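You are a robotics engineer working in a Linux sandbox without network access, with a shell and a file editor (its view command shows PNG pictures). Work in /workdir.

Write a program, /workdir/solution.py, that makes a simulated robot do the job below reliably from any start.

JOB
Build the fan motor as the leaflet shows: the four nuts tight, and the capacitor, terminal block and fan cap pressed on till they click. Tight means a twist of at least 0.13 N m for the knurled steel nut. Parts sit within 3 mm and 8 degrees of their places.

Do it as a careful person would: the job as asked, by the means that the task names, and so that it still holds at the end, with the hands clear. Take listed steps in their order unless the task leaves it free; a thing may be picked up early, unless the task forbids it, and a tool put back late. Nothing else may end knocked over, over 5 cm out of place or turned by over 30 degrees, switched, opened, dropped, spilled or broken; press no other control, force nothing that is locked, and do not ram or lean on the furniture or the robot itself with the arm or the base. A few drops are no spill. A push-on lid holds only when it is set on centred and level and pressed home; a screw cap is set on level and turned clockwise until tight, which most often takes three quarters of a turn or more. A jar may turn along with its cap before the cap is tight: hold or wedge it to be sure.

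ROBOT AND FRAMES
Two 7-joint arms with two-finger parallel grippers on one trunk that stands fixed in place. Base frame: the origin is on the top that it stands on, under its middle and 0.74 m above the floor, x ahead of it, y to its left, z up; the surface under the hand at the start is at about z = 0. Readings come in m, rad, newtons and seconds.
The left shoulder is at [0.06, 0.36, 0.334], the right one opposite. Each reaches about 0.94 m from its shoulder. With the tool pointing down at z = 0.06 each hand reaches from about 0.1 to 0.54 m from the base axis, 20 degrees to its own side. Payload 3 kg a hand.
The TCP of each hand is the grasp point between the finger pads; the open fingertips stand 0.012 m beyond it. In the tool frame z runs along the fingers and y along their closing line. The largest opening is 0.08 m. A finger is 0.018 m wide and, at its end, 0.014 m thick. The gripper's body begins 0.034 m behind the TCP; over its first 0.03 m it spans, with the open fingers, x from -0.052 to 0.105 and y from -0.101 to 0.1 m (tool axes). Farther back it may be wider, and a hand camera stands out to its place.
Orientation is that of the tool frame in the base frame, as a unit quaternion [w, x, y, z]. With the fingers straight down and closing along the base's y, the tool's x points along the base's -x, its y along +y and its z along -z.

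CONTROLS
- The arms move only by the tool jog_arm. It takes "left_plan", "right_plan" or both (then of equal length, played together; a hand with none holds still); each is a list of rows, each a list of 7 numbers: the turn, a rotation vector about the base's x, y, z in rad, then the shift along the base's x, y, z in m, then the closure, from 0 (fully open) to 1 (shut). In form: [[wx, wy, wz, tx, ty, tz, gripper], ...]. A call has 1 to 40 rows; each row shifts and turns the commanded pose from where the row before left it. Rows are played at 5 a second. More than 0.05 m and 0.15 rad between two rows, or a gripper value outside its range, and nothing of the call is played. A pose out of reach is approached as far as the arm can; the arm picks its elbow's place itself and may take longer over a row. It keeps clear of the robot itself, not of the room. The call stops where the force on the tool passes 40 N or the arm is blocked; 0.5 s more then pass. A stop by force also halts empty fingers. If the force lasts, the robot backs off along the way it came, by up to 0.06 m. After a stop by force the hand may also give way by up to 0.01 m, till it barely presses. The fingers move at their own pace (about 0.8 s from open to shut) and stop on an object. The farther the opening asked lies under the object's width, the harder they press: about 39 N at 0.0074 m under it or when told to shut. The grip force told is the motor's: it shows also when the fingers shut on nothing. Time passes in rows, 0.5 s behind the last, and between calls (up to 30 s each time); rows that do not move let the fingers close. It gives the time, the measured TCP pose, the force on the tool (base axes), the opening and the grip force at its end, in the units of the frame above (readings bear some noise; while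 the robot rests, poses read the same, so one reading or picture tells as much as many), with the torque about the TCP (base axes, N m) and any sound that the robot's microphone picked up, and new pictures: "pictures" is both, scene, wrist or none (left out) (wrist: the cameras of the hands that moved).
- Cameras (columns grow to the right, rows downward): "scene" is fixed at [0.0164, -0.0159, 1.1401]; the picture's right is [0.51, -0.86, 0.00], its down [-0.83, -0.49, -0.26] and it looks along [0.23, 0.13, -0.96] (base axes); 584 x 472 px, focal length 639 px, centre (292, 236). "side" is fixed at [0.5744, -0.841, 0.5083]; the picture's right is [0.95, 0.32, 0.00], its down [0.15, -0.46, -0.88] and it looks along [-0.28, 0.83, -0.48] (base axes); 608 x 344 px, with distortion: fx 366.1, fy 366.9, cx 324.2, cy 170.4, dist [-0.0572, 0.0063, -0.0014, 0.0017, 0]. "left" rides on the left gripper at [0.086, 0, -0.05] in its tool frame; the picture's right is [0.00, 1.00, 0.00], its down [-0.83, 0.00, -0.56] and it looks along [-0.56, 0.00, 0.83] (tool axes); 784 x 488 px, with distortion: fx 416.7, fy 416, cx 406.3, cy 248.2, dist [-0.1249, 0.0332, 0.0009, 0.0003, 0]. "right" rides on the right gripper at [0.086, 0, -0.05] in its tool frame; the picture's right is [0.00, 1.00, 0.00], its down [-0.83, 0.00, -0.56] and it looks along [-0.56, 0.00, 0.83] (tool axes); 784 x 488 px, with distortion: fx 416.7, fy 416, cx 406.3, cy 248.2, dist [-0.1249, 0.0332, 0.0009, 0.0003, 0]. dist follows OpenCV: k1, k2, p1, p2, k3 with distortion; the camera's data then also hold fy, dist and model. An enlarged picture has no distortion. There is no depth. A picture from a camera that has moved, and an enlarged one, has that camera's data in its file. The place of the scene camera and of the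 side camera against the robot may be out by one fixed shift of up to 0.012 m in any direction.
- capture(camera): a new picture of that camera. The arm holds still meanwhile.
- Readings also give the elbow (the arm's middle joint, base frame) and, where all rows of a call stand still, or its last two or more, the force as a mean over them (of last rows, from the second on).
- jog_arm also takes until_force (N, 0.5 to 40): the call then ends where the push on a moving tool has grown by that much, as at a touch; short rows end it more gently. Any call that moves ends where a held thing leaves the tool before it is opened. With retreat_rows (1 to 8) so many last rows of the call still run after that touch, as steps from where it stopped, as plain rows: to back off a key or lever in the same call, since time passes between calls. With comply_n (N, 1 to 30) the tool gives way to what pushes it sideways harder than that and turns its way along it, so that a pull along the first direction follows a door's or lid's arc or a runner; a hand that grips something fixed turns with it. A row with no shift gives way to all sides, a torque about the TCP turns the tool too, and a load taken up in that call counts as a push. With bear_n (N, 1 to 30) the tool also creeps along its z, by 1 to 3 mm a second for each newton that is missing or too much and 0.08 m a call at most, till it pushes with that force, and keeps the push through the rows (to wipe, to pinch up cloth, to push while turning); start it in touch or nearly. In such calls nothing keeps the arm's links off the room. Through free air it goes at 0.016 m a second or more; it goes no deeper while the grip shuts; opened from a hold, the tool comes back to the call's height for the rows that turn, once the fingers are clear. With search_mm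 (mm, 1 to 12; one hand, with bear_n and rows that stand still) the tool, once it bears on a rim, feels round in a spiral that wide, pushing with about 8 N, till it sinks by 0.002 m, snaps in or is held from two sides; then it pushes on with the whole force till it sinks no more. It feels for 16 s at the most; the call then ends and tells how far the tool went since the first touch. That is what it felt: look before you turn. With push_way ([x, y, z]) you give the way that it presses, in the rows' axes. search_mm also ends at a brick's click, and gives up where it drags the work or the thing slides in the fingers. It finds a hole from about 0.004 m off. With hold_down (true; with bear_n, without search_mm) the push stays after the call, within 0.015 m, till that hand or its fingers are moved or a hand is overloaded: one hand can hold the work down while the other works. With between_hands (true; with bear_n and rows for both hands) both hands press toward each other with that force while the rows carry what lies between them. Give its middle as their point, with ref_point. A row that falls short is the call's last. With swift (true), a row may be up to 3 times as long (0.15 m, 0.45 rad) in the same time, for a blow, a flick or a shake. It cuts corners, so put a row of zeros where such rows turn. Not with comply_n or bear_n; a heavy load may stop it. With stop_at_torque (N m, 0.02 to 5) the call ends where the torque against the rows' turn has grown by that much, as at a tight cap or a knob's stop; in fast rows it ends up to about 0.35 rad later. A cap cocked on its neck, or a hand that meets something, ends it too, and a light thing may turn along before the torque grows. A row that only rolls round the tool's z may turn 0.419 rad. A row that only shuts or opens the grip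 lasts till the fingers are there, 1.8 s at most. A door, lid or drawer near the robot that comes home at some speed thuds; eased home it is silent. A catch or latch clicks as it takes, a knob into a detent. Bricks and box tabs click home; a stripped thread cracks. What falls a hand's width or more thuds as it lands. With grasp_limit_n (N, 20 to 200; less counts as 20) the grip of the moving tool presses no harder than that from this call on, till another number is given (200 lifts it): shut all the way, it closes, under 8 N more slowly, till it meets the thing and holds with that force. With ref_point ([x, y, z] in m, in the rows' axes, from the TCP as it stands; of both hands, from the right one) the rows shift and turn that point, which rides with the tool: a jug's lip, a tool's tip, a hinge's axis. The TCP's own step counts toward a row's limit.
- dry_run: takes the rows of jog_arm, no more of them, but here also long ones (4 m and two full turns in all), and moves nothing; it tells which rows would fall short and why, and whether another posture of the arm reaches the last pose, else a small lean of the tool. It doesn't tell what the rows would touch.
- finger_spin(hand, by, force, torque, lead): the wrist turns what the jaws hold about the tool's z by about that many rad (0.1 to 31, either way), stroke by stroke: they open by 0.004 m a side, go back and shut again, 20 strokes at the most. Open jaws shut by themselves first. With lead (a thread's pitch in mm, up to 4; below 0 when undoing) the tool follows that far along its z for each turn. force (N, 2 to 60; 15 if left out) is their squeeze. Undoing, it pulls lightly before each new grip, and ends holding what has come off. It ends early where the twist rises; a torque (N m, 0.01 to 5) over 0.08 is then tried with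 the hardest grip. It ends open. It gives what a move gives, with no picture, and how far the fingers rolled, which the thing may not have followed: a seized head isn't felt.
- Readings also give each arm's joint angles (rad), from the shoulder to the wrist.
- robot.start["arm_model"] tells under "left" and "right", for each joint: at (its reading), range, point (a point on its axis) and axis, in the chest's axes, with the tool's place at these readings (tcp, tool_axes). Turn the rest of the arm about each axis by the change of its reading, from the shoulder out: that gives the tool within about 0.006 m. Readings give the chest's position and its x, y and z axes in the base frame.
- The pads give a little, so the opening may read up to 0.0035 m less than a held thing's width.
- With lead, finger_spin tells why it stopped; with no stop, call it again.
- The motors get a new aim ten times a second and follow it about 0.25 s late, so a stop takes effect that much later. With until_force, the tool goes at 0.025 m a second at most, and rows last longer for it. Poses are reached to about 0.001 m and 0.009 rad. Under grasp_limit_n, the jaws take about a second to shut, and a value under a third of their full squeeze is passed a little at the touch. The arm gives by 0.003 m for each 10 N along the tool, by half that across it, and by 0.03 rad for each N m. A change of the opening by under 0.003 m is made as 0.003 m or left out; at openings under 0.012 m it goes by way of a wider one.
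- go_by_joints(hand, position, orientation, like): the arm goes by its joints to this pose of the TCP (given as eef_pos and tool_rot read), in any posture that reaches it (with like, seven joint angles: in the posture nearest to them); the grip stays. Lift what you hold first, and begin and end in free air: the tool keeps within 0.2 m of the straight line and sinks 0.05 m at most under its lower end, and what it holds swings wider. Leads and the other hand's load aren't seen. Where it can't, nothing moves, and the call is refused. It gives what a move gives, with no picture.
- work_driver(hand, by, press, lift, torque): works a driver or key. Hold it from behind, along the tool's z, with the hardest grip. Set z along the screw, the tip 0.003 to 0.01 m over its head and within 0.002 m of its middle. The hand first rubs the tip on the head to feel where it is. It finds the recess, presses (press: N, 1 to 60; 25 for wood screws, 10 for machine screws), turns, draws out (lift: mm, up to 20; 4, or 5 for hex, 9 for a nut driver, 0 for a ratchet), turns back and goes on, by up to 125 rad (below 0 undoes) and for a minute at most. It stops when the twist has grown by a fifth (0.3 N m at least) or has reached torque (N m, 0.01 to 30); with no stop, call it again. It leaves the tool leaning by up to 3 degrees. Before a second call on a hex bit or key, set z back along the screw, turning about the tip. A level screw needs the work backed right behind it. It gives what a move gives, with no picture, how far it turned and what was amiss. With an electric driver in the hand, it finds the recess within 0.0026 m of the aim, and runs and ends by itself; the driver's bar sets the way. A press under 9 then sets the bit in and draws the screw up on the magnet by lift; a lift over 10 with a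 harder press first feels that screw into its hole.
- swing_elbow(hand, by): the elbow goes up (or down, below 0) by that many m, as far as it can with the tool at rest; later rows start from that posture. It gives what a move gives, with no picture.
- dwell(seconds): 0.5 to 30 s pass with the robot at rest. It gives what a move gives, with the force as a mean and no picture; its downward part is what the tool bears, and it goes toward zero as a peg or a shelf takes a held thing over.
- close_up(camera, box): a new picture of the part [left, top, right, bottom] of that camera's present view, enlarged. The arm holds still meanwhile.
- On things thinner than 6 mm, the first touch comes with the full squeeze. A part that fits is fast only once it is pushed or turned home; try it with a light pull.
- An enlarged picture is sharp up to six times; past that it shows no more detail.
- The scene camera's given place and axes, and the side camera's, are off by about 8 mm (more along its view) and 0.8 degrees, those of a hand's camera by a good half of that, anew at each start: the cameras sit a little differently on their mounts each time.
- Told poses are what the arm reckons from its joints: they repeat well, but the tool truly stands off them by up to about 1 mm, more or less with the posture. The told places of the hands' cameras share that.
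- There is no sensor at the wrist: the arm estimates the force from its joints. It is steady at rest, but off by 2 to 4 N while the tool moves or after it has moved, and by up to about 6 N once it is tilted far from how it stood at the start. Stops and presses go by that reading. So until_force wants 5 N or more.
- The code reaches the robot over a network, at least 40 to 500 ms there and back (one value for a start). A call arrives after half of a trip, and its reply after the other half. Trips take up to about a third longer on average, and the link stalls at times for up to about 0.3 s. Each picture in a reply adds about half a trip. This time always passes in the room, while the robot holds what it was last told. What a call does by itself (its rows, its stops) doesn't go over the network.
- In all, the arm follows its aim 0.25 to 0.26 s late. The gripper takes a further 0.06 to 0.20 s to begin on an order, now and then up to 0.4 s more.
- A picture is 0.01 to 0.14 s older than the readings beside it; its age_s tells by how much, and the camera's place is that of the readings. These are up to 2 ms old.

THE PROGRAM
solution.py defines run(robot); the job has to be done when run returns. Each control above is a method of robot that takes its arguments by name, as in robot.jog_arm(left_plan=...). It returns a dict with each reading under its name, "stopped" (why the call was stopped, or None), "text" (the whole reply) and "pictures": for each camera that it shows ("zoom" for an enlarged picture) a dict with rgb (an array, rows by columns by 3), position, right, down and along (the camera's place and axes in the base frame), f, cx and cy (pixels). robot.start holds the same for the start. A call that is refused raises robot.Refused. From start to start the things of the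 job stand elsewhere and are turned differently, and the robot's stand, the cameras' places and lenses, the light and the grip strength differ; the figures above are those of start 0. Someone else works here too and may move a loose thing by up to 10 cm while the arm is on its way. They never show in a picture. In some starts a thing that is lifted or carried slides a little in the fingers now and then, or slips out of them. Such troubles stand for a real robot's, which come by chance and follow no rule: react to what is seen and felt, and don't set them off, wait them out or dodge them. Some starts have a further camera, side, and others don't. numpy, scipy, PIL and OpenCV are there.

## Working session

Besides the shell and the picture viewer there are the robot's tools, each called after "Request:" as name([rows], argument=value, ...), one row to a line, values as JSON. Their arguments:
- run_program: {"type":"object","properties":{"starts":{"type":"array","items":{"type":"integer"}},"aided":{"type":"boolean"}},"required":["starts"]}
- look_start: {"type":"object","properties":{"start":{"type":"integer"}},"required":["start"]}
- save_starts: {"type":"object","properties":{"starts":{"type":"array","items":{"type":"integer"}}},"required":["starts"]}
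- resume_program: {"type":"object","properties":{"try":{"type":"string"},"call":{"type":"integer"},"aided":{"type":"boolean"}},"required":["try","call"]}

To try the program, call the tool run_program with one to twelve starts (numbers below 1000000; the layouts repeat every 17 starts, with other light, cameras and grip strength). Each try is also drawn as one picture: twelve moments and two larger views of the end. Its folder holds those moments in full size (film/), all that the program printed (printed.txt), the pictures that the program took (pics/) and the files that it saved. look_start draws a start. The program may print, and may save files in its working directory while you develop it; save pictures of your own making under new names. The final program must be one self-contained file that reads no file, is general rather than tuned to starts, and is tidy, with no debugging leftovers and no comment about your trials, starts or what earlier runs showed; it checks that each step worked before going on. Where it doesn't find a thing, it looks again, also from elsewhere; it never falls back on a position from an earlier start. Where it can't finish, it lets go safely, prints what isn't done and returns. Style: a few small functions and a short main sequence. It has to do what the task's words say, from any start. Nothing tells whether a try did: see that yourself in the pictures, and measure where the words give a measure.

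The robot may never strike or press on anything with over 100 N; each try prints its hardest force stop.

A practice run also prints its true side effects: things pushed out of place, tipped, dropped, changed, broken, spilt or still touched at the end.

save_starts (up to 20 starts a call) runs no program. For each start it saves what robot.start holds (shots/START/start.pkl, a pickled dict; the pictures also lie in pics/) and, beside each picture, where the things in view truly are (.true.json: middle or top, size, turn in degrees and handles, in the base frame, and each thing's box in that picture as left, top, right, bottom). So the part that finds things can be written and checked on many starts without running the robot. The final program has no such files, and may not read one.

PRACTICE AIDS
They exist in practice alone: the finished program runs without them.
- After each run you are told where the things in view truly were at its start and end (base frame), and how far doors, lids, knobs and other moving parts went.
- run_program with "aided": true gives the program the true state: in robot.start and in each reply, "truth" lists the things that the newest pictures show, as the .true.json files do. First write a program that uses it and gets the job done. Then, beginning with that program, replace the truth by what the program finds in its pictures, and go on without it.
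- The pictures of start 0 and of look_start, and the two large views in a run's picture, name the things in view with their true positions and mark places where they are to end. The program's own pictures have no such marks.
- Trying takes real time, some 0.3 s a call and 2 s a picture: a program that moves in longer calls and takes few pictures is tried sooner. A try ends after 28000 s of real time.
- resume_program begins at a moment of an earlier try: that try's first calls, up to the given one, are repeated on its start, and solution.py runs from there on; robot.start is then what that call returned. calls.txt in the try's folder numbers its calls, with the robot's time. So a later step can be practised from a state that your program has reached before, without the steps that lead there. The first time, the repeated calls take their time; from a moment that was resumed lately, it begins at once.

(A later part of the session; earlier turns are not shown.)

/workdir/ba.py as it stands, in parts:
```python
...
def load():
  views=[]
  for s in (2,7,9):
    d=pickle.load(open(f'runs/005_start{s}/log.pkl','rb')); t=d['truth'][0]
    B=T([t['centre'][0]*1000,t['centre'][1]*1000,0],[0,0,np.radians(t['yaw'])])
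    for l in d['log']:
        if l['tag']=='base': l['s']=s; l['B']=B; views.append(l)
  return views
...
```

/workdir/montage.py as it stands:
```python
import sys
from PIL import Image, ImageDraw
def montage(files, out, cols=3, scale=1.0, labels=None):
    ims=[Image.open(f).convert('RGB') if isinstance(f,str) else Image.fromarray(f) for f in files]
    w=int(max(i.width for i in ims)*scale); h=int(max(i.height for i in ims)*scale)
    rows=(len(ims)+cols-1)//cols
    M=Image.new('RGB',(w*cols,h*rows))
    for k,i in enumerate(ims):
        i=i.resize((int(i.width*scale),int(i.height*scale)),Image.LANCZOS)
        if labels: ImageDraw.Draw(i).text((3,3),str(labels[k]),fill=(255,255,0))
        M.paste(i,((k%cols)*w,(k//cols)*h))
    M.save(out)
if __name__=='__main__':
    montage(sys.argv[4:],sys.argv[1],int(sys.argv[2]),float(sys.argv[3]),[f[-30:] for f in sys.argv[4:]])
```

View /workdir/tmp/a.png

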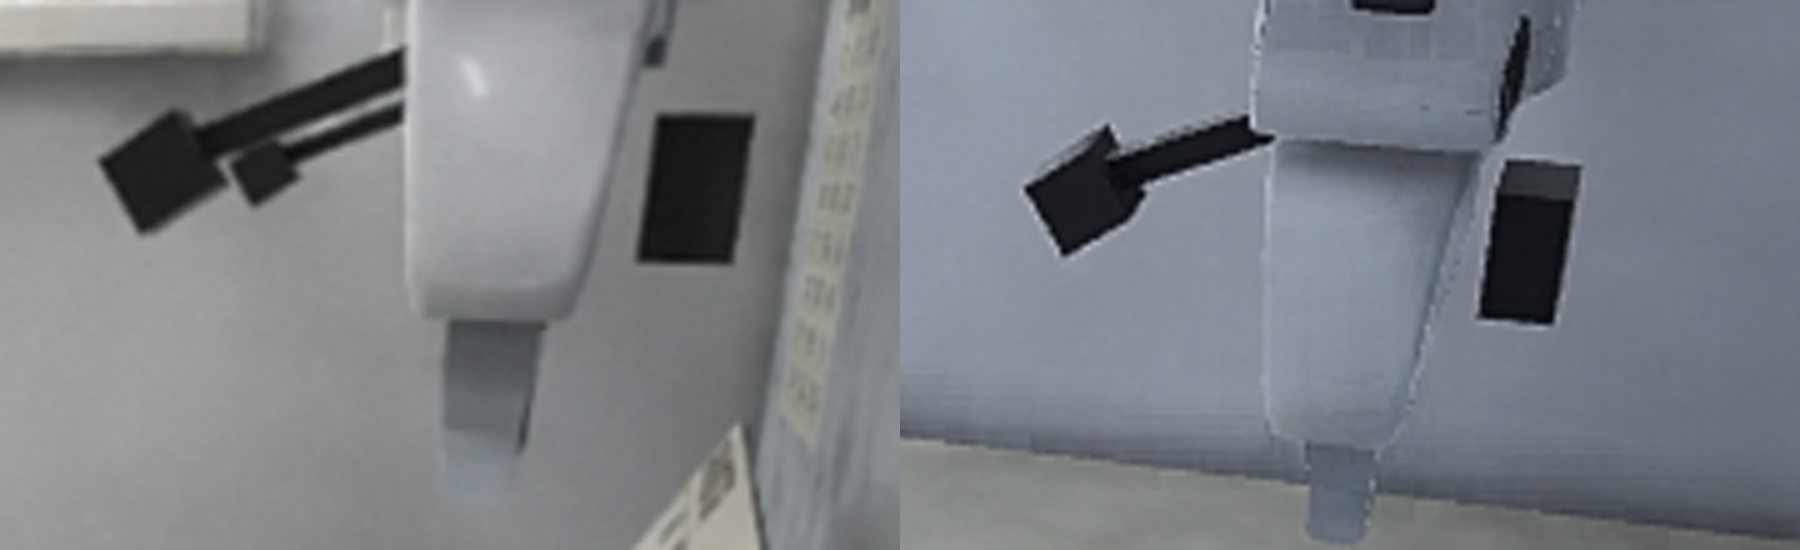

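```bash
cd /workdir; ls; cat kin.py; cat ef.py; cat lib0.py; cat solution.py | tail -80
```

```text
ba.py
ba2.py
ba3.py
cam.py
ef.py
kin.py
lib0.py
montage.py
pics
runs
shots
solution.py
start0
tmp
import numpy as np
from scipy.spatial.transform import Rotation
SHOULDER={'left':np.array([60,360,334.]),'right':np.array([60,-360,334.])}
SENSE={'left':np.array([-1,1,-1,1,-1,1,-1]),'right':np.ones(7)}
LIMITS=np.array([[-2.862,2.862],[-1.728,1.728],[-2.862,2.862],[0.105,3.037],[-2.862,2.862],[-0.576,3.124],[-3.648,2.077]])
LINKS=np.array([[0,0,0],[0,0,0],[0,0,316],[82.5,0,0],[-82.5,0,384],[0,0,0],[-88,0,207]])
def turns(axis,a):
    return Rotation.from_rotvec(np.multiply.outer(np.ravel(a),np.eye(3)[axis])).as_matrix().reshape(np.shape(a)+(3,3))
def frames(hand,q):
    q=np.atleast_2d(q)*SENSE[hand]; R=np.tile(np.eye(3),(len(q),1,1)); p=np.tile(SHOULDER[hand],(len(q),1)); out=[]
    for i in range(7):
        p=p+R@LINKS[i]; R=R@turns(1 if i%2 else 2,q[:,i]); out.append((p,R))
    return out
if __name__=='__main__':
    import pickle
    np.set_printoptions(precision=3,suppress=True,linewidth=160)
    for s in (0,4,16):
      d=pickle.load(open(f'shots/{s}/start.pkl','rb'))
      for h in ('left','right'):
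        m=d['arm_model'][h]; p,R=frames(h,m['at'])[-1]; print(p[0]-np.array(m['tcp'])*1000-[0,0,334],p[0]-np.array(d[h+'_eef_pos'])*1000,(R[0].T@np.array(m['tool_axes']).T).ravel(), np.array(m['at'])-d[h+'_joint angles'])
import numpy as np, cv2, pickle
from scipy.spatial.transform import Rotation as Rot
from scipy.optimize import least_squares
np.set_printoptions(precision=2,suppress=True,linewidth=170)
def T(p=(0,0,0),w=(0,0,0)):
    M=np.eye(4); M[:3,:3]=Rot.from_rotvec(w).as_matrix(); M[:3,3]=p; return M
def V(x): return T(x[:3],x[3:6])
def unV(M): return np.r_[M[:3,3],Rot.from_matrix(M[:3,:3]).as_rotvec()]
inv=np.linalg.inv
def camT(p):
    M=np.eye(4); M[:3,:3]=Rot.from_matrix(np.c_[p['right'],p['down'],p['along']]).as_matrix(); M[:3,3]=np.array(p['position'])*1000; return M
def toolT(l):
    q=l['q'];M=np.eye(4); M[:3,:3]=Rot.from_quat([q[1],q[2],q[3],q[0]]).as_matrix(); M[:3,3]=l['p']*1000; return M
def circle(r,z,c=(0,0),n=48):
    a=(np.arange(n)+.5)*2*np.pi/n
    return np.c_[c[0]+r*np.cos(a),c[1]+r*np.sin(a),np.full(n,z),-np.sin(a),np.cos(a),np.zeros(n)]
def line(a,b,n=10):
    a=np.array(a,float);b=np.array(b,float);t=np.linspace(0.12,0.88,n)[:,None]
    return np.c_[a+(b-a)*t,np.tile((b-a)/np.linalg.norm(b-a),(n,1))]
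def rect(x0,x1,y0,y1,z,n=10):
    c=[(x0,y0,z),(x1,y0,z),(x1,y1,z),(x0,y1,z)]
    return np.vstack([line(c[i],c[(i+1)%4],n) for i in range(4)])
def pj(p,M,X):
    c=X@M[:3,:3].T+M[:3,3]; return c[:,:2]/c[:,2:]*p['f']+[p['cx'],p['cy']]
def pjn(p,M,E):
    u=pj(p,M,E[:,:3]); t=pj(p,M,E[:,:3]+0.1*E[:,3:6])-u; t/=np.linalg.norm(t,axis=1)[:,None]+1e-9
    return u,np.c_[t[:,1],-t[:,0]]
def prep(p):
    if 'im' not in p: p['im']=cv2.GaussianBlur(p['rgb'].astype(np.float32),(0,0),0.7)
    return p['im']
def search(p,u,n,reach):
    im=prep(p); s=np.arange(-np.ceil(reach),np.ceil(reach)+.01,0.5); t=np.c_[-n[:,1],n[:,0]]
    pr=0
    for k in (-1.5,0,1.5):
        q=(u[:,None]+k*t[:,None]+s[None,:,None]*n[:,None]).astype(np.float32)
        pr=pr+cv2.remap(im,q[...,0],q[...,1],cv2.INTER_CUBIC,borderMode=cv2.BORDER_REPLICATE)/3
    g=np.linalg.norm(pr[:,2:]-pr[:,:-2],axis=2); s=s[1:-1]
    pk=(g[:,1:-1]>=g[:,2:])&(g[:,1:-1]>g[:,:-2])
    sc=pk*np.sqrt(g[:,1:-1])*np.exp(-0.5*(s[1:-1]/(reach*0.6))**2); i=sc.argmax(1)+1; k=np.arange(len(u))
    a,b,c=g[k,i-1],g[k,i],g[k,i+1]; off=s[i]+0.25*(a-c)/np.minimum(a-2*b+c,-1e-6)
    h,w=im.shape[:2]
    ok=(sc.max(1)>0)&(u[:,0]>3)&(u[:,0]<w-4)&(u[:,1]>3)&(u[:,1]<h-4)
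    return u+n*np.where(ok,off,0)[:,None],ok*np.clip((b-2)/8,0,1)
def draw(p,M,E,s=1,col=(255,255,0)):
    im=cv2.resize(p['rgb'],None,fx=s,fy=s,interpolation=cv2.INTER_CUBIC) if s!=1 else p['rgb'].copy()
    for u in (pj(p,M,E[:,:3])+0.5)*s-0.5:
        if abs(u).max()<5000: cv2.circle(im,tuple((u*16).astype(int)),12,col,-1,cv2.LINE_AA,4)
    return im
def fitpose(p,M,E,reaches=(12,8,5,3,2,2)):
    for r in reaches:
        u,n=pjn(p,M,E); tg,w=search(p,u,n,r)
        f=lambda x:((pj(p,M@V(x*[1,1,1,.01,.01,.01]),E[:,:3])-tg)*n).sum(1)*w
        x=least_squares(f,np.zeros(6),loss='cauchy',f_scale=r/5).x; M=M@V(x*[1,1,1,.01,.01,.01])
    return M,f(x),w
import numpy as np, pickle, cv2
from scipy.spatial.transform import Rotation as Rot
np.set_printoptions(precision=4,suppress=True)
def rot(q): return Rot.from_quat([q[1],q[2],q[3],q[0]])
DOWN=rot([0,0,1,0])
def Rz(a): return Rot.from_rotvec([0,0,a])
def Ry(a): return Rot.from_rotvec([0,a,0])
CAMP=np.array([0.086,0,-0.05]); CAMA=np.array([-0.562,0,0.827])
class B:
    def __init__(s,robot): s.robot=robot; s.r=robot.start; s.g={'left':0,'right':0}; s.yp={'left':(0,0),'right':(0,0)}; s.log=[]
    def pose(s,h): return np.array(s.r[h+'_eef_pos']), rot(s.r[h+'_tool_rot'])
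    def move(s,h,p,yaw=None,pitch=0,g=None,step=0.045,**kw):
        if g is not None: s.g[h]=g
        p0,R0=s.pose(h); y0,t0=s.yp[h]; yaw=y0 if yaw is None else yaw
        d=np.array(p)-p0
        n=int(max(1,np.ceil(np.linalg.norm(d)/step),np.ceil(np.hypot(yaw-y0,pitch-t0)/0.13)))
        rows=[]
        for i in range(1,n+1):
            R=Rz(y0+(yaw-y0)*i/n)*Ry(t0+(pitch-t0)*i/n)*DOWN
            w=(R*R0.inv()).as_rotvec(); w*=min(1,0.149/max(1e-9,np.linalg.norm(w))); R0=Rot.from_rotvec(w)*R0
            rows.append(list(w)+list(d/n)+[s.g[h]])
        s.yp[h]=(yaw,pitch)
        while len(rows)>40: s.jog(h,rows[:40]); rows=rows[40:]
        return s.jog(h,rows,**kw)
    def jog(s,h,rows,**kw):
        s.r=s.robot.jog_arm(**{h+'_plan':rows},**kw); s.extra(); return s.r
    def extra(s):
        for l in s.r['text'].split('\n'):
            if not l.startswith(('time_s','left_','right_','chest','stops so','left joints allow','right joints allow','pictures')): print('   >',l[:300])
    def goto_look(s,h,X,yaw=0,pitch=0,dist=0.16):
        R=Rz(yaw)*Ry(pitch)*DOWN
        s.move(h,np.array(X)-R.apply(CAMP+CAMA*dist),yaw,pitch)
    def look(s,h,X,yaw=0,pitch=0,dist=0.16,half=0.03,tag=''):
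        s.goto_look(h,X,yaw,pitch,dist)
        return s.zoom(h,X,half,tag)
    def keep(s,h,pic,tag):
        s.log.append(dict(tag=tag,hand=h,pic=pic,p=np.array(s.r[h+'_eef_pos']),q=np.array(s.r[h+'_tool_rot']),gap=s.r[h+'_finger_gap'],j=s.r[h+'_joint angles']))
    def cap(s,h,tag=''):
        r=s.robot.capture(camera=h); s.keep(h,r['pictures'][h],tag)
    def box(s,h,box,tag=''):
        r=s.robot.close_up(camera=h,box=box); s.keep(h,r['pictures']['zoom'],tag); return r
    def zoom(s,h,X,half,tag=''):
        p,R=s.pose(h); c=R.inv().apply(np.array(X)-p)-CAMP
        x,y,z=c[1],c@[-0.827,0,-0.562],c@CAMA
        r2=(x*x+y*y)/z/z; k=1-0.1249*r2+0.0332*r2*r2
        u,v=406.3+416.7*x/z*k,248.2+416*y/z*k; w=416*half/z
        u=np.clip(u,10,774); v=np.clip(v,10,478)
        return s.box(h,[int(max(0,u-w*1.6)),int(max(0,v-w)),int(min(784,u+w*1.6)),int(min(488,v+w))],tag)
    def save(s): pickle.dump(dict(log=s.log,truth=s.robot.start.get('truth')),open('log.pkl','wb'))
import numpy as np, pickle, cv2
from scipy.spatial.transform import Rotation as Rot
np.set_printoptions(precision=4,suppress=True)
def rot(q): return Rot.from_quat([q[1],q[2],q[3],q[0]])
DOWN=rot([0,0,1,0])
def Rz(a): return Rot.from_rotvec([0,0,a])
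def Ry(a): return Rot.from_rotvec([0,a,0])
CAMP=np.array([0.086,0,-0.05]); CAMA=np.array([-0.562,0,0.827])
class B:
    def __init__(s,robot): s.robot=robot; s.r=robot.start; s.g={'left':0,'right':0}; s.yp={'left':(0,0),'right':(0,0)}; s.log=[]
    def pose(s,h): return np.array(s.r[h+'_eef_pos']), rot(s.r[h+'_tool_rot'])
    def move(s,h,p,yaw=None,pitch=0,g=None,step=0.045,**kw):
        if g is not None: s.g[h]=g
        p0,R0=s.pose(h); y0,t0=s.yp[h]; yaw=y0 if yaw is None else yaw
        d=np.array(p)-p0
        n=int(max(1,np.ceil(np.linalg.norm(d)/step),np.ceil(np.hypot(yaw-y0,pitch-t0)/0.13)))
        rows=[]
        for i in range(1,n+1):
            R=Rz(y0+(yaw-y0)*i/n)*Ry(t0+(pitch-t0)*i/n)*DOWN
            w=(R*R0.inv()).as_rotvec(); w*=min(1,0.149/max(1e-9,np.linalg.norm(w))); R0=Rot.from_rotvec(w)*R0
            rows.append(list(w)+list(d/n)+[s.g[h]])
        s.yp[h]=(yaw,pitch)
        while len(rows)>40: s.jog(h,rows[:40]); rows=rows[40:]
        return s.jog(h,rows,**kw)
    def jog(s,h,rows,**kw):
        s.r=s.robot.jog_arm(**{h+'_plan':rows},**kw); s.extra(); return s.r
    def extra(s):
        for l in s.r['text'].split('\n'):
            if not l.startswith(('time_s','left_','right_','chest','stops so','left joints allow','right joints allow','pictures')): print('   >',l[:300])
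    def goto_look(s,h,X,yaw=0,pitch=0,dist=0.16):
        R=Rz(yaw)*Ry(pitch)*DOWN
        s.move(h,np.array(X)-R.apply(CAMP+CAMA*dist),yaw,pitch)
    def look(s,h,X,yaw=0,pitch=0,dist=0.16,half=0.03,tag=''):
        s.goto_look(h,X,yaw,pitch,dist)
        return s.zoom(h,X,half,tag)
    def keep(s,h,pic,tag):
        s.log.append(dict(tag=tag,hand=h,pic=pic,p=np.array(s.r[h+'_eef_pos']),q=np.array(s.r[h+'_tool_rot']),gap=s.r[h+'_finger_gap'],j=s.r[h+'_joint angles']))
    def cap(s,h,tag=''):
        r=s.robot.capture(camera=h); s.keep(h,r['pictures'][h],tag)
    def box(s,h,box,tag=''):
        r=s.robot.close_up(camera=h,box=box); s.keep(h,r['pictures']['zoom'],tag); return r
    def zoom(s,h,X,half,tag=''):
        p,R=s.pose(h); c=R.inv().apply(np.array(X)-p)-CAMP
        x,y,z=c[1],c@[-0.827,0,-0.562],c@CAMA
        r2=(x*x+y*y)/z/z; k=1-0.1249*r2+0.0332*r2*r2
        u,v=406.3+416.7*x/z*k,248.2+416*y/z*k; w=416*half/z
        u=np.clip(u,10,774); v=np.clip(v,10,478)
        return s.box(h,[int(max(0,u-w*1.6)),int(max(0,v-w)),int(min(784,u+w*1.6)),int(min(488,v+w))],tag)
    def save(s): pickle.dump(dict(log=s.log,truth=s.robot.start.get('truth')),open('log.pkl','wb'))
def run(robot):
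    b=B(robot); T={}
    for t in robot.start['truth']: T.setdefault(t['name'],[]).append(np.array(t['centre']))
    base=T['motor base'][0]
    for h,m in (('left',1),('right',-1)):
        p,_=b.pose(h); b.move(h,[p[0]-0.03,p[1],min(p[2],0.27)]); b.move(h,[0.38,0.42*m,0.25])
    for h,m in (('left',1),('right',-1)):
        b.box(h,[100,330,300,488],'finger'); b.box(h,[510,330,710,488],'finger')
        for X,yaw,pitch,d in (([0.40,0.42*m,0],0,0.6,0.36),([0.36,0.1*m,0],0,0.6,0.36),([0.14,0.1*m,0],-m*2.9,0.3,0.36)):
            b.goto_look(h,X,yaw,pitch,d); b.cap(h,'survey')
        for yaw,pitch,d in ((-3.14,0,0.27),(-3.14,0.55,0.24),(-2.3,0.0,0.27),(-1.57,0.3,0.26),(-0.8,-0.15,0.28),(0,0.6,0.24),(0,0,0.27),(0.8,0.2,0.26)):
            b.look(h,base+[0,0,-0.02],m*yaw,pitch,d,0.075,'base')
        b.move(h,[0.38,0.42*m,0.25],0,0)
        b.move(h,[0.38,0.42*m,0.25],0,0,g=1); b.box(h,[300,330,520,488],'shut')
        b.move(h,[0.38,0.42*m,0.25],0,0,g=0)
        b.goto_look(h,[0.2,0.55*m,0],m*1.9,0.3,0.36); b.cap(h,'survey')
        b.move(h,[0.38,0.42*m,0.25],0,0)
    b.save()
```

View /workdir/start0/pics/000_scene.png

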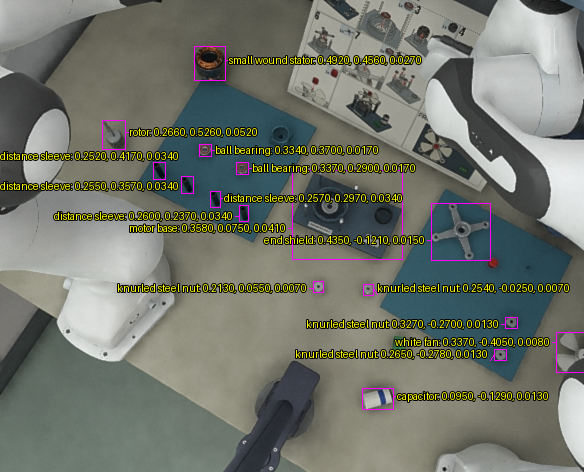

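```bash
cd /workdir; cat > tmp/lay.py <<'E'
import json,glob,numpy as np
def layout(s):
    T={}
    for f in glob.glob(f'shots/{s}/**/*.true.json',recursive=True):
        d=json.load(open(f)); d=d if isinstance(d,list) else d.get('things',d)
        for t in d:
            c=tuple(np.round(np.array(t.get('centre',t.get('top')))*1000).astype(int))
            T.setdefault(t['name'],{})[c]=t
    return T
if __name__=='__main__':
  for s in range(17):
    T=layout(s)
    print(s,'; '.join(k.split()[-1]+' '+' '.join('%d,%d,%d'%c for c in v) for k,v in T.items()))
E
python3 tmp/lay.py; ls shots/0 shots/0/pics; cat shots/0/pics/*scene.true.json | head -c 1500
```

```text
0 base 358,75,41; bearing 334,370,17 337,290,17; stator 492,456,27; rotor 266,526,52; sleeve 252,417,34 255,357,34 257,297,34 260,237,34; shield 435,-121,15; fan 337,-405,8; nut 327,-270,13 254,-25,7 213,55,7 265,-278,13; capacitor 95,-129,13
1 base 290,49,41; bearing 286,335,17 280,256,17; stator 429,372,29; rotor 410,-22,52; sleeve 209,391,34 205,331,34 201,271,34 197,211,34; shield 383,-152,15; fan 333,-410,8; nut 178,-270,7 308,-115,13 58,-212,7 215,-310,13; capacitor 129,3,13
2 base 360,90,41; bearing 350,385,17 350,305,17; stator 394,563,23; rotor 547,369,52; sleeve 270,435,34 270,375,34 270,315,34 270,255,34; shield 421,-118,15; fan 423,-291,14; nut 227,135,7 307,-274,13 170,-180,7 265,-260,13; capacitor 214,-160,12
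3 base 340,90,41; bearing 350,385,17 350,305,17; stator 396,226,29; rotor 206,202,52; sleeve 270,435,34 270,375,34 270,315,34 270,255,34; shield 233,-343,12; fan 413,-179,14; nut 237,138,7 99,-177,7 311,-217,13 255,-261,13; capacitor 322,-55,18
4 base 270,90,41; bearing 286,382,17 289,302,17; stator 391,145,23; rotor 356,238,58; sleeve 205,430,34 206,370,34 208,310,34 210,250,34; shield 385,-66,15; fan 257,-379,8; nut 166,72,7 306,-99,13 177,-220,7 215,-260,13; capacitor 262,-135,19
5 base 290,-10,41; bearing 299,293,17 294,213,17; stator 412,79,23; rotor 412,273,58; sleeve 222,347,34 218,287,34 215,227,34 212,167,34; shield 404,-67,9; fan 363,-464,8; nut 199,-111,7 199,2,7 353,-326,13 215,-360,13; capacitor 103,-173,13
6 base 290,90,41; bearing 288,377,17 295,298,17; stator 447,426,27; rotor 370,358,58; sleeve 204,421,34 210,361,34 215,301,34 220,241,34; shield 411,-35,14; fan 385,-241,14; nut 129,-216,7 290,-234,13 152,25,7 217,-262,13; capacitor 176,151,13
7 base 366,-97,41; bearing 350,185,17 350,105,17; stator 156,-2,23; rotor 135,72,52; sleeve 270,235,34 270,175,34 270,115,34 270,55,34; shield 441,-473,15; fan 232,-576,8; nut 246,-130,7 275,-368,13 117,-226,7 271,-454,13; capacitor 127,-496,13
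8 base 362,-13,41; bearing 329,270,17 327,190,17; stator 311,333,29; rotor 526,378,52; sleeve 250,322,34 249,262,34 247,202,34 246,142,34; shield 415,-257,15; fan 444,-452,8; nut 248,5,7 301,-289,13 165,-110,7 267,-365,13; capacitor 247,-183,18
9 base 277,46,41; bearing 300,335,17 300,255,17; stator 36,178,23; rotor 374,124,52; sleeve 220,385,34 220,325,34 220,265,34 220,205,34; shield 380,-147,15; fan 368,-328,14; nut 273,-98,13 201,-96,13 273,-327,13 218,-312,13; capacitor 73,-78,13
10 base 352,42,41; bearing 350,335,17 350,255,17; stator 218,399,27; rotor 151,234,52; sleeve 270,385,34 270,325,34 270,265,34 270,205,34; shield 418,-170,15; fan 370,-410,8; nut 136,9,7 254,80,7 262,-204,13 267,-308,13; capacitor 144,-229,13
11 base 287,110,41; bearing 291,388,17 291,308,17; stator 422,475,28; rotor 398,28,52; sleeve 211,438,34 211,378,34 211,318,34 211,258,34; shield 375,-65,15; fan 329,-354,8; nut 131,135,7 157,86,7 179,24,7 215,-260,13; capacitor 132,-186,13
12 base 344,86,41; bearing 350,385,17 350,305,17; stator 540,415,23; rotor 81,224,52; sleeve 270,435,34 270,375,34 270,315,34 270,255,34; shield 461,-21,13; fan 366,-329,10; nut 309,-169,13 283,-41,13 255,14,7 265,-260,13; capacitor 231,135,13
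13 base 364,5,41; bearing 330,314,17 322,235,17; stator 432,366,29; rotor 164,107,52; sleeve 255,372,34 249,312,34 243,253,34 238,193,34; shield 450,-184,15; fan 298,-473,8; nut 293,-227,13 294,-284,13 247,-70,7 265,-360,13; capacitor 316,-337,19
14 base 346,80,41; bearing 346,388,17 345,308,17; stator 435,452,29; rotor 365,210,52; sleeve 267,439,34 266,379,34 266,319,34 265,259,34; shield 417,-90,15; fan 433,-240,14; nut 196,24,7 336,-273,13 177,131,7 265,-260,13; capacitor 298,-140,19
15 base 354,90,41; bearing 337,413,17 329,334,17; stator 382,484,29; rotor 610,359,52; sleeve 262,471,34 256,411,34; shield 376,-373,9; fan 458,-99,14; nut 357,-207,13 265,-260,13; capacitor 403,-240,19; block 260,-23,7; cap 228,-249,10; leaflet 620,90,133; t-shirt 618,-291,46
16 base 344,-14,41; bearing 326,273,17 322,194,17; stator 196,421,23; rotor 452,37,52; sleeve 249,328,34 246,268,34 243,208,34 239,148,34; shield 438,-223,15; fan 419,-407,14; nut 337,-182,13 86,-190,7 300,-270,13 267,-378,13; capacitor 239,1,13
shots/0:
pics
start.pkl

shots/0/pics:
000_left.json
000_left.png
000_left.true.json
000_right.json
000_right.png
000_right.true.json
000_scene.json
000_scene.png
000_scene.true.json
000_side.json
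000_side.png
000_side.true.json
{"time_s": 0.0, "things": [{"name": "motor base", "centre": [0.358, 0.075, 0.041], "size": [0.18, 0.104, 0.082], "yaw": -84.0, "tilt": 0, "foot_top_z": [0.0, 0.082], "box": [292, 170, 402, 259]}, {"name": "ball bearing", "centre": [0.334, 0.37, 0.017], "size": [0.022, 0.022, 0.007], "yaw": -88.0, "tilt": 0, "foot_top_z": [0.013, 0.02], "box": [199, 144, 211, 156]}, {"name": "ball bearing", "centre": [0.337, 0.29, 0.017], "size": [0.022, 0.022, 0.007], "yaw": -88.0, "tilt": 0, "foot_top_z": [0.013, 0.02], "box": [236, 162, 248, 174]}, {"name": "small wound stator", "centre": [0.492, 0.456, 0.027], "size": [0.058, 0.058, 0.046], "yaw": -51.0, "tilt": 9, "foot_top_z": [-0.002, 0.055], "box": [194, 46, 225, 80]}, {"name": "rotor", "centre": [0.266, 0.526, 0.052], "size": [0.029, 0.029, 0.103], "yaw": 149.0, "tilt": 0, "foot_top_z": [0.0, 0.103], "box": [102, 120, 125, 149]}, {"name": "distance sleeve", "centre": [0.252, 0.417, 0.034], "size": [0.012, 0.012, 0.056], "yaw": -88.0, "tilt": 0, "foot_top_z": [0.006, 0.062], "box": [153, 162, 165, 179]}, {"name": "distance sleeve", "centre": [0.255, 0.357, 0.034], "size": [0.012, 0.012, 0.056], "yaw": -88.0, "tilt": 0, "foot_top_z": [0.006, 0.062], "box": [181, 176, 193, 193]}, {"name": "distance sleeve", "centre": [0.257, 0.297, 0.034], "size": [0.012, 0.012, 0.056], "yaw": -88.0, "tilt": 0, "foot_top_z": [0.006, 0.062], "box": [210, 191, 220, 207]}, {"name": "distance sleeve", "centre": [0.26, 0.237, 0.034], "size": [0.012, 0.012, 0.
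```

```bash
cd /workdir; ls runs runs/004_start6 runs/004_start6/pics | head -120; ls tmp | head -80
```

```text
runs:
002_start6
003_start6
004_start6
005_start2
005_start7
005_start9

runs/004_start6:
calls.txt
film
film.png
pics
printed.txt
solution.py

runs/004_start6/pics:
000_left.json
000_left.png
000_right.json
000_right.png
000_scene.json
000_scene.png
000_side.json
000_side.png
005_zoom.json
005_zoom.png
007_zoom.json
007_zoom.png
008_zoom.json
008_zoom.png
011_zoom.json
011_zoom.png
012_zoom.json
012_zoom.png
014_zoom.json
014_zoom.png
017_zoom.json
017_zoom.png
019_zoom.json
019_zoom.png
021_zoom.json
021_zoom.png
024_zoom.json
024_zoom.png
026_zoom.json
026_zoom.png
028_zoom.json
028_zoom.png
029_right.json
029_right.png
033_zoom.json
033_zoom.png
035_zoom.json
035_zoom.png
038_zoom.json
038_zoom.png
M.pkl
M2.pkl
a.png
b.png
c.png
lay.py
```

```bash
cd /workdir; python3 montage.py tmp/a.png 4 0.5 runs/004_start6/pics/*zoom.png; ls runs/003_start6/pics | grep png | tr '\n' ' '; python3 montage.py tmp/b.png 4 0.5 runs/003_start6/pics/*zoom.png
```

```text
000_left.png 000_right.png 000_scene.png 000_side.png 003_right.png 004_zoom.png 005_zoom.png 006_zoom.png 007_zoom.png 010_right.png 011_zoom.png 012_zoom.png 013_zoom.png 014_zoom.png 
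```

View /workdir/tmp/a.png

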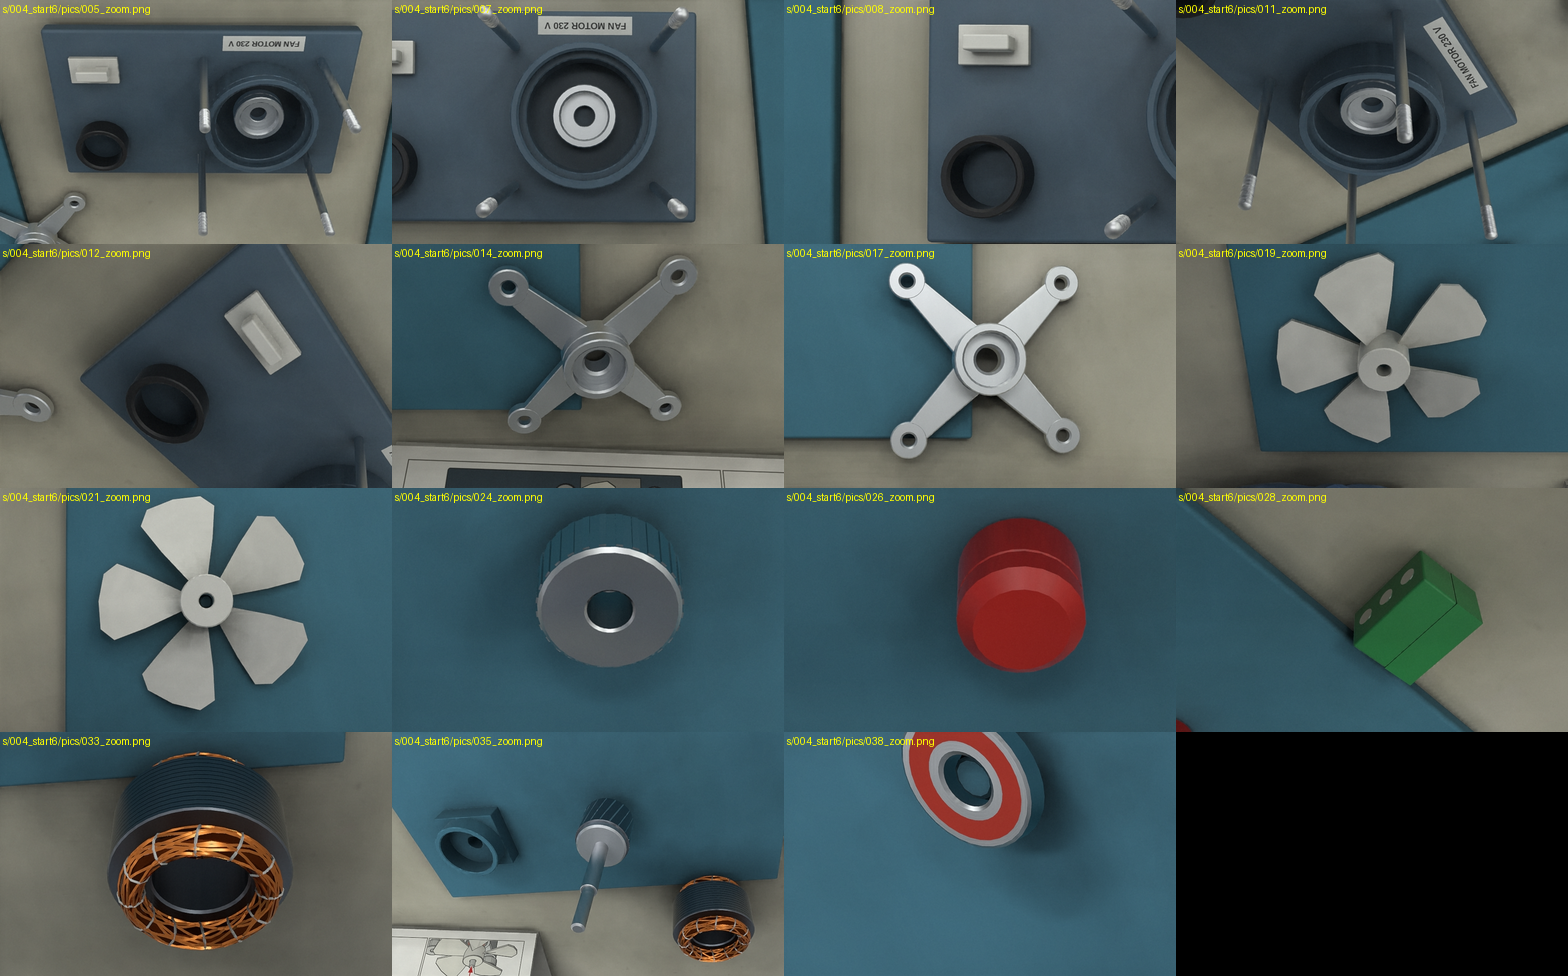

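View /workdir/tmp/b.png

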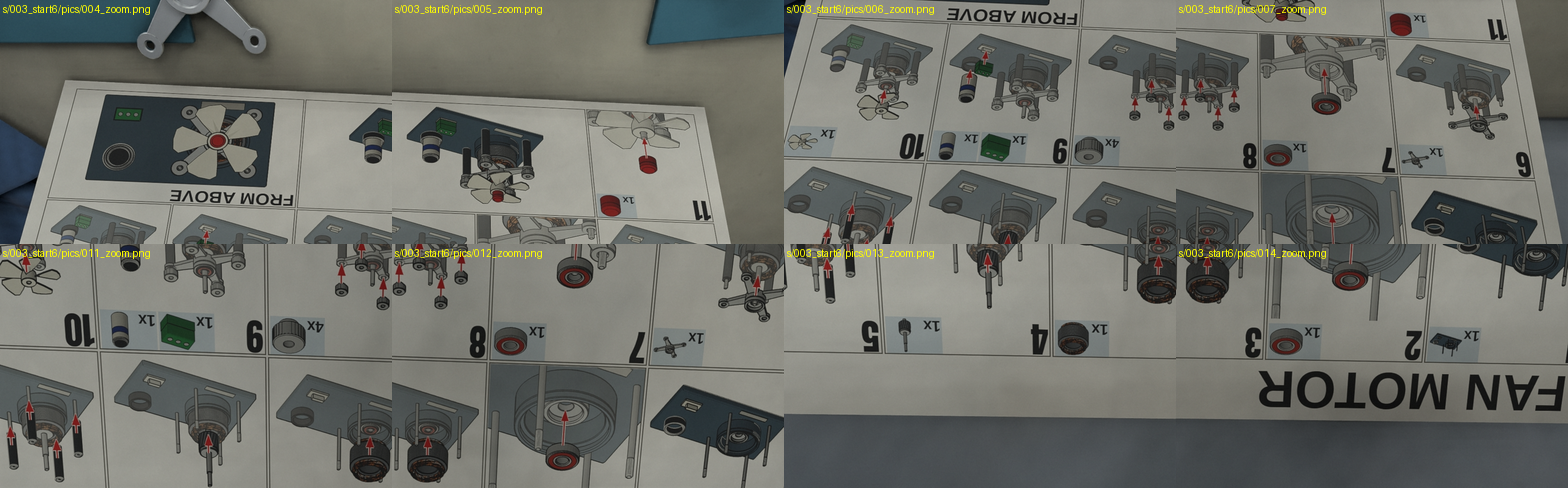

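```bash
cd /workdir; mkdir -p src; cat > src/a_geo.py <<'E'
"""Builds the fan motor with two arms and their hand cameras. Lengths are in mm, poses are 4 x 4 matrices."""
import itertools

import cv2
import numpy as np
from scipy.optimize import least_squares
from scipy.spatial.transform import Rotation

inv = np.linalg.inv
norm = np.linalg.norm
UP = np.array([0.0, 0.0, 1.0])


class Trouble(Exception):
    """A step did not go as planned."""


# ---------------------------------------------------------------- poses

def pose(place=(0, 0, 0), turn=(0, 0, 0)):
    matrix = np.eye(4)
    matrix[:3, :3] = Rotation.from_rotvec(turn).as_matrix()
    matrix[:3, 3] = place
    return matrix


def shift(x=0.0, y=0.0, z=0.0):
    return pose((x, y, z))


def spin(x=0.0, y=0.0, z=0.0):
    return pose(turn=(x, y, z))


def apply(matrix, points):
    return np.asarray(points) @ matrix[:3, :3].T + matrix[:3, 3]


def turn_of(matrix):
    return Rotation.from_matrix(matrix[:3, :3]).as_rotvec()


def wrap(angle):
    return (angle + np.pi) % (2 * np.pi) - np.pi


DOWN = spin(y=np.pi)

# ---------------------------------------------------------------- arm kinematics

SHOULDER = {"left": np.array([60, 360, 334.0]), "right": np.array([60, -360, 334.0])}
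SENSE = {"left": np.array([-1, 1, -1, 1, -1, 1, -1]), "right": np.ones(7)}
LIMITS = np.array([[-2.86, -1.72, -2.86, 0.11, -2.86, -0.57, -3.64], [2.86, 1.72, 2.86, 3.03, 2.86, 3.12, 2.07]])
LINKS = np.array([[0, 0, 0], [0, 0, 0], [0, 0, 316], [82.5, 0, 0], [-82.5, 0, 384], [0, 0, 0], [-88, 0, 207]])


def turns(axis, angles):
    return Rotation.from_rotvec(np.outer(angles, np.eye(3)[axis])).as_matrix()


def link_frames(side, joints):
    """Origin and axes of each link for many postures; the last link is the tool."""
    angles = np.atleast_2d(joints) * SENSE[side]
    place, axes, frames = SHOULDER[side], np.eye(3), []
    for i, link in enumerate(LINKS):
        place = place + axes @ link + np.zeros((len(angles), 3))
        axes = axes @ turns(1 if i % 2 else 2, angles[:, i])
        frames.append((place, axes))
    return frames


def limit_margin(side, joints):
    angles = joints * SENSE[side]
    return np.minimum(angles - LIMITS[0], LIMITS[1] - angles).min(axis=-1)


def postures(side, tool, step=0.04):
    """All postures that reach a tool pose, sampled along the last joint."""
    q7 = np.tile(np.arange(*LIMITS[:, 6], step), 2)
    branch = np.repeat([1, -1], len(q7) // 2)
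    wrist_axes = tool[:3, :3] @ turns(2, -q7)
    back = np.einsum("nji,nj->ni", wrist_axes, SHOULDER[side] - tool[:3, 3] + wrist_axes @ LINKS[6])
    upper, lower = np.hypot(82.5, 316), np.hypot(82.5, 384)
    with np.errstate(invalid="ignore"):
        q4 = np.arccos(((back ** 2).sum(1) - upper ** 2 - lower ** 2) / (2 * upper * lower))
        q4 += np.arctan2(82.5, 316) + np.arctan2(82.5, 384)
        across = 82.5 - 82.5 * np.cos(q4) + 316 * np.sin(q4)
        along = -384 - 82.5 * np.sin(q4) - 316 * np.cos(q4)
        q6 = np.arctan2(-back[:, 0], back[:, 2]) + branch * np.arccos(along / np.hypot(back[:, 0], back[:, 2]))
    q6 = wrap(q6 - 1.3) + 1.3
    q5 = np.arctan2(-back[:, 1] / across, (np.cos(q6) * back[:, 0] + np.sin(q6) * back[:, 2]) / across)
    tail, wrist_axes = np.c_[q4, q5, q6, q7][np.isfinite(q5)], wrist_axes[np.isfinite(q5)]
    if not len(tail):
        return np.zeros((0, 7))
    r = wrist_axes @ turns(1, -tail[:, 2]) @ turns(2, -tail[:, 1]) @ turns(1, -tail[:, 0])
    found = [np.c_[np.arctan2(s * r[:, 1, 2], s * r[:, 0, 2]), s * np.arccos(r[:, 2, 2].clip(-1, 1)),
                   np.arctan2(s * r[:, 2, 1], -s * r[:, 2, 0]), tail] for s in (1, -1)]
    joints = np.vstack(found) * SENSE[side]
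    return joints[limit_margin(side, joints) > 0]
E
cat > tmp/t.py <<'E'
import sys; sys.path.insert(0,'src')
from a_geo import *
import time
np.set_printoptions(precision=2,suppress=True,linewidth=160)
for side in ('left','right'):
    T=shift(400,100,200)@spin(z=0.5)@DOWN
    t=time.time(); Q=postures(side,T); print(len(Q),time.time()-t)
    p,R=link_frames(side,Q)[-1]; print(abs(p-T[:3,3]).max(),abs(R-T[:3,:3]).max())
T=shift(205,330,55)@spin(z=3.14)@DOWN
Q=postures('left',T); m=limit_margin('left',Q); print(np.c_[Q,m,link_frames('left',Q)[3][0]][m>0.15][::3])
E
python3 tmp/t.py
```

```text
86 0.0009887218475341797
1.8758328224066645e-12 3.735673385833894e-15
65 0.00047707557678222656
8.810729923425242e-13 1.4968659788890887e-15
[]
```

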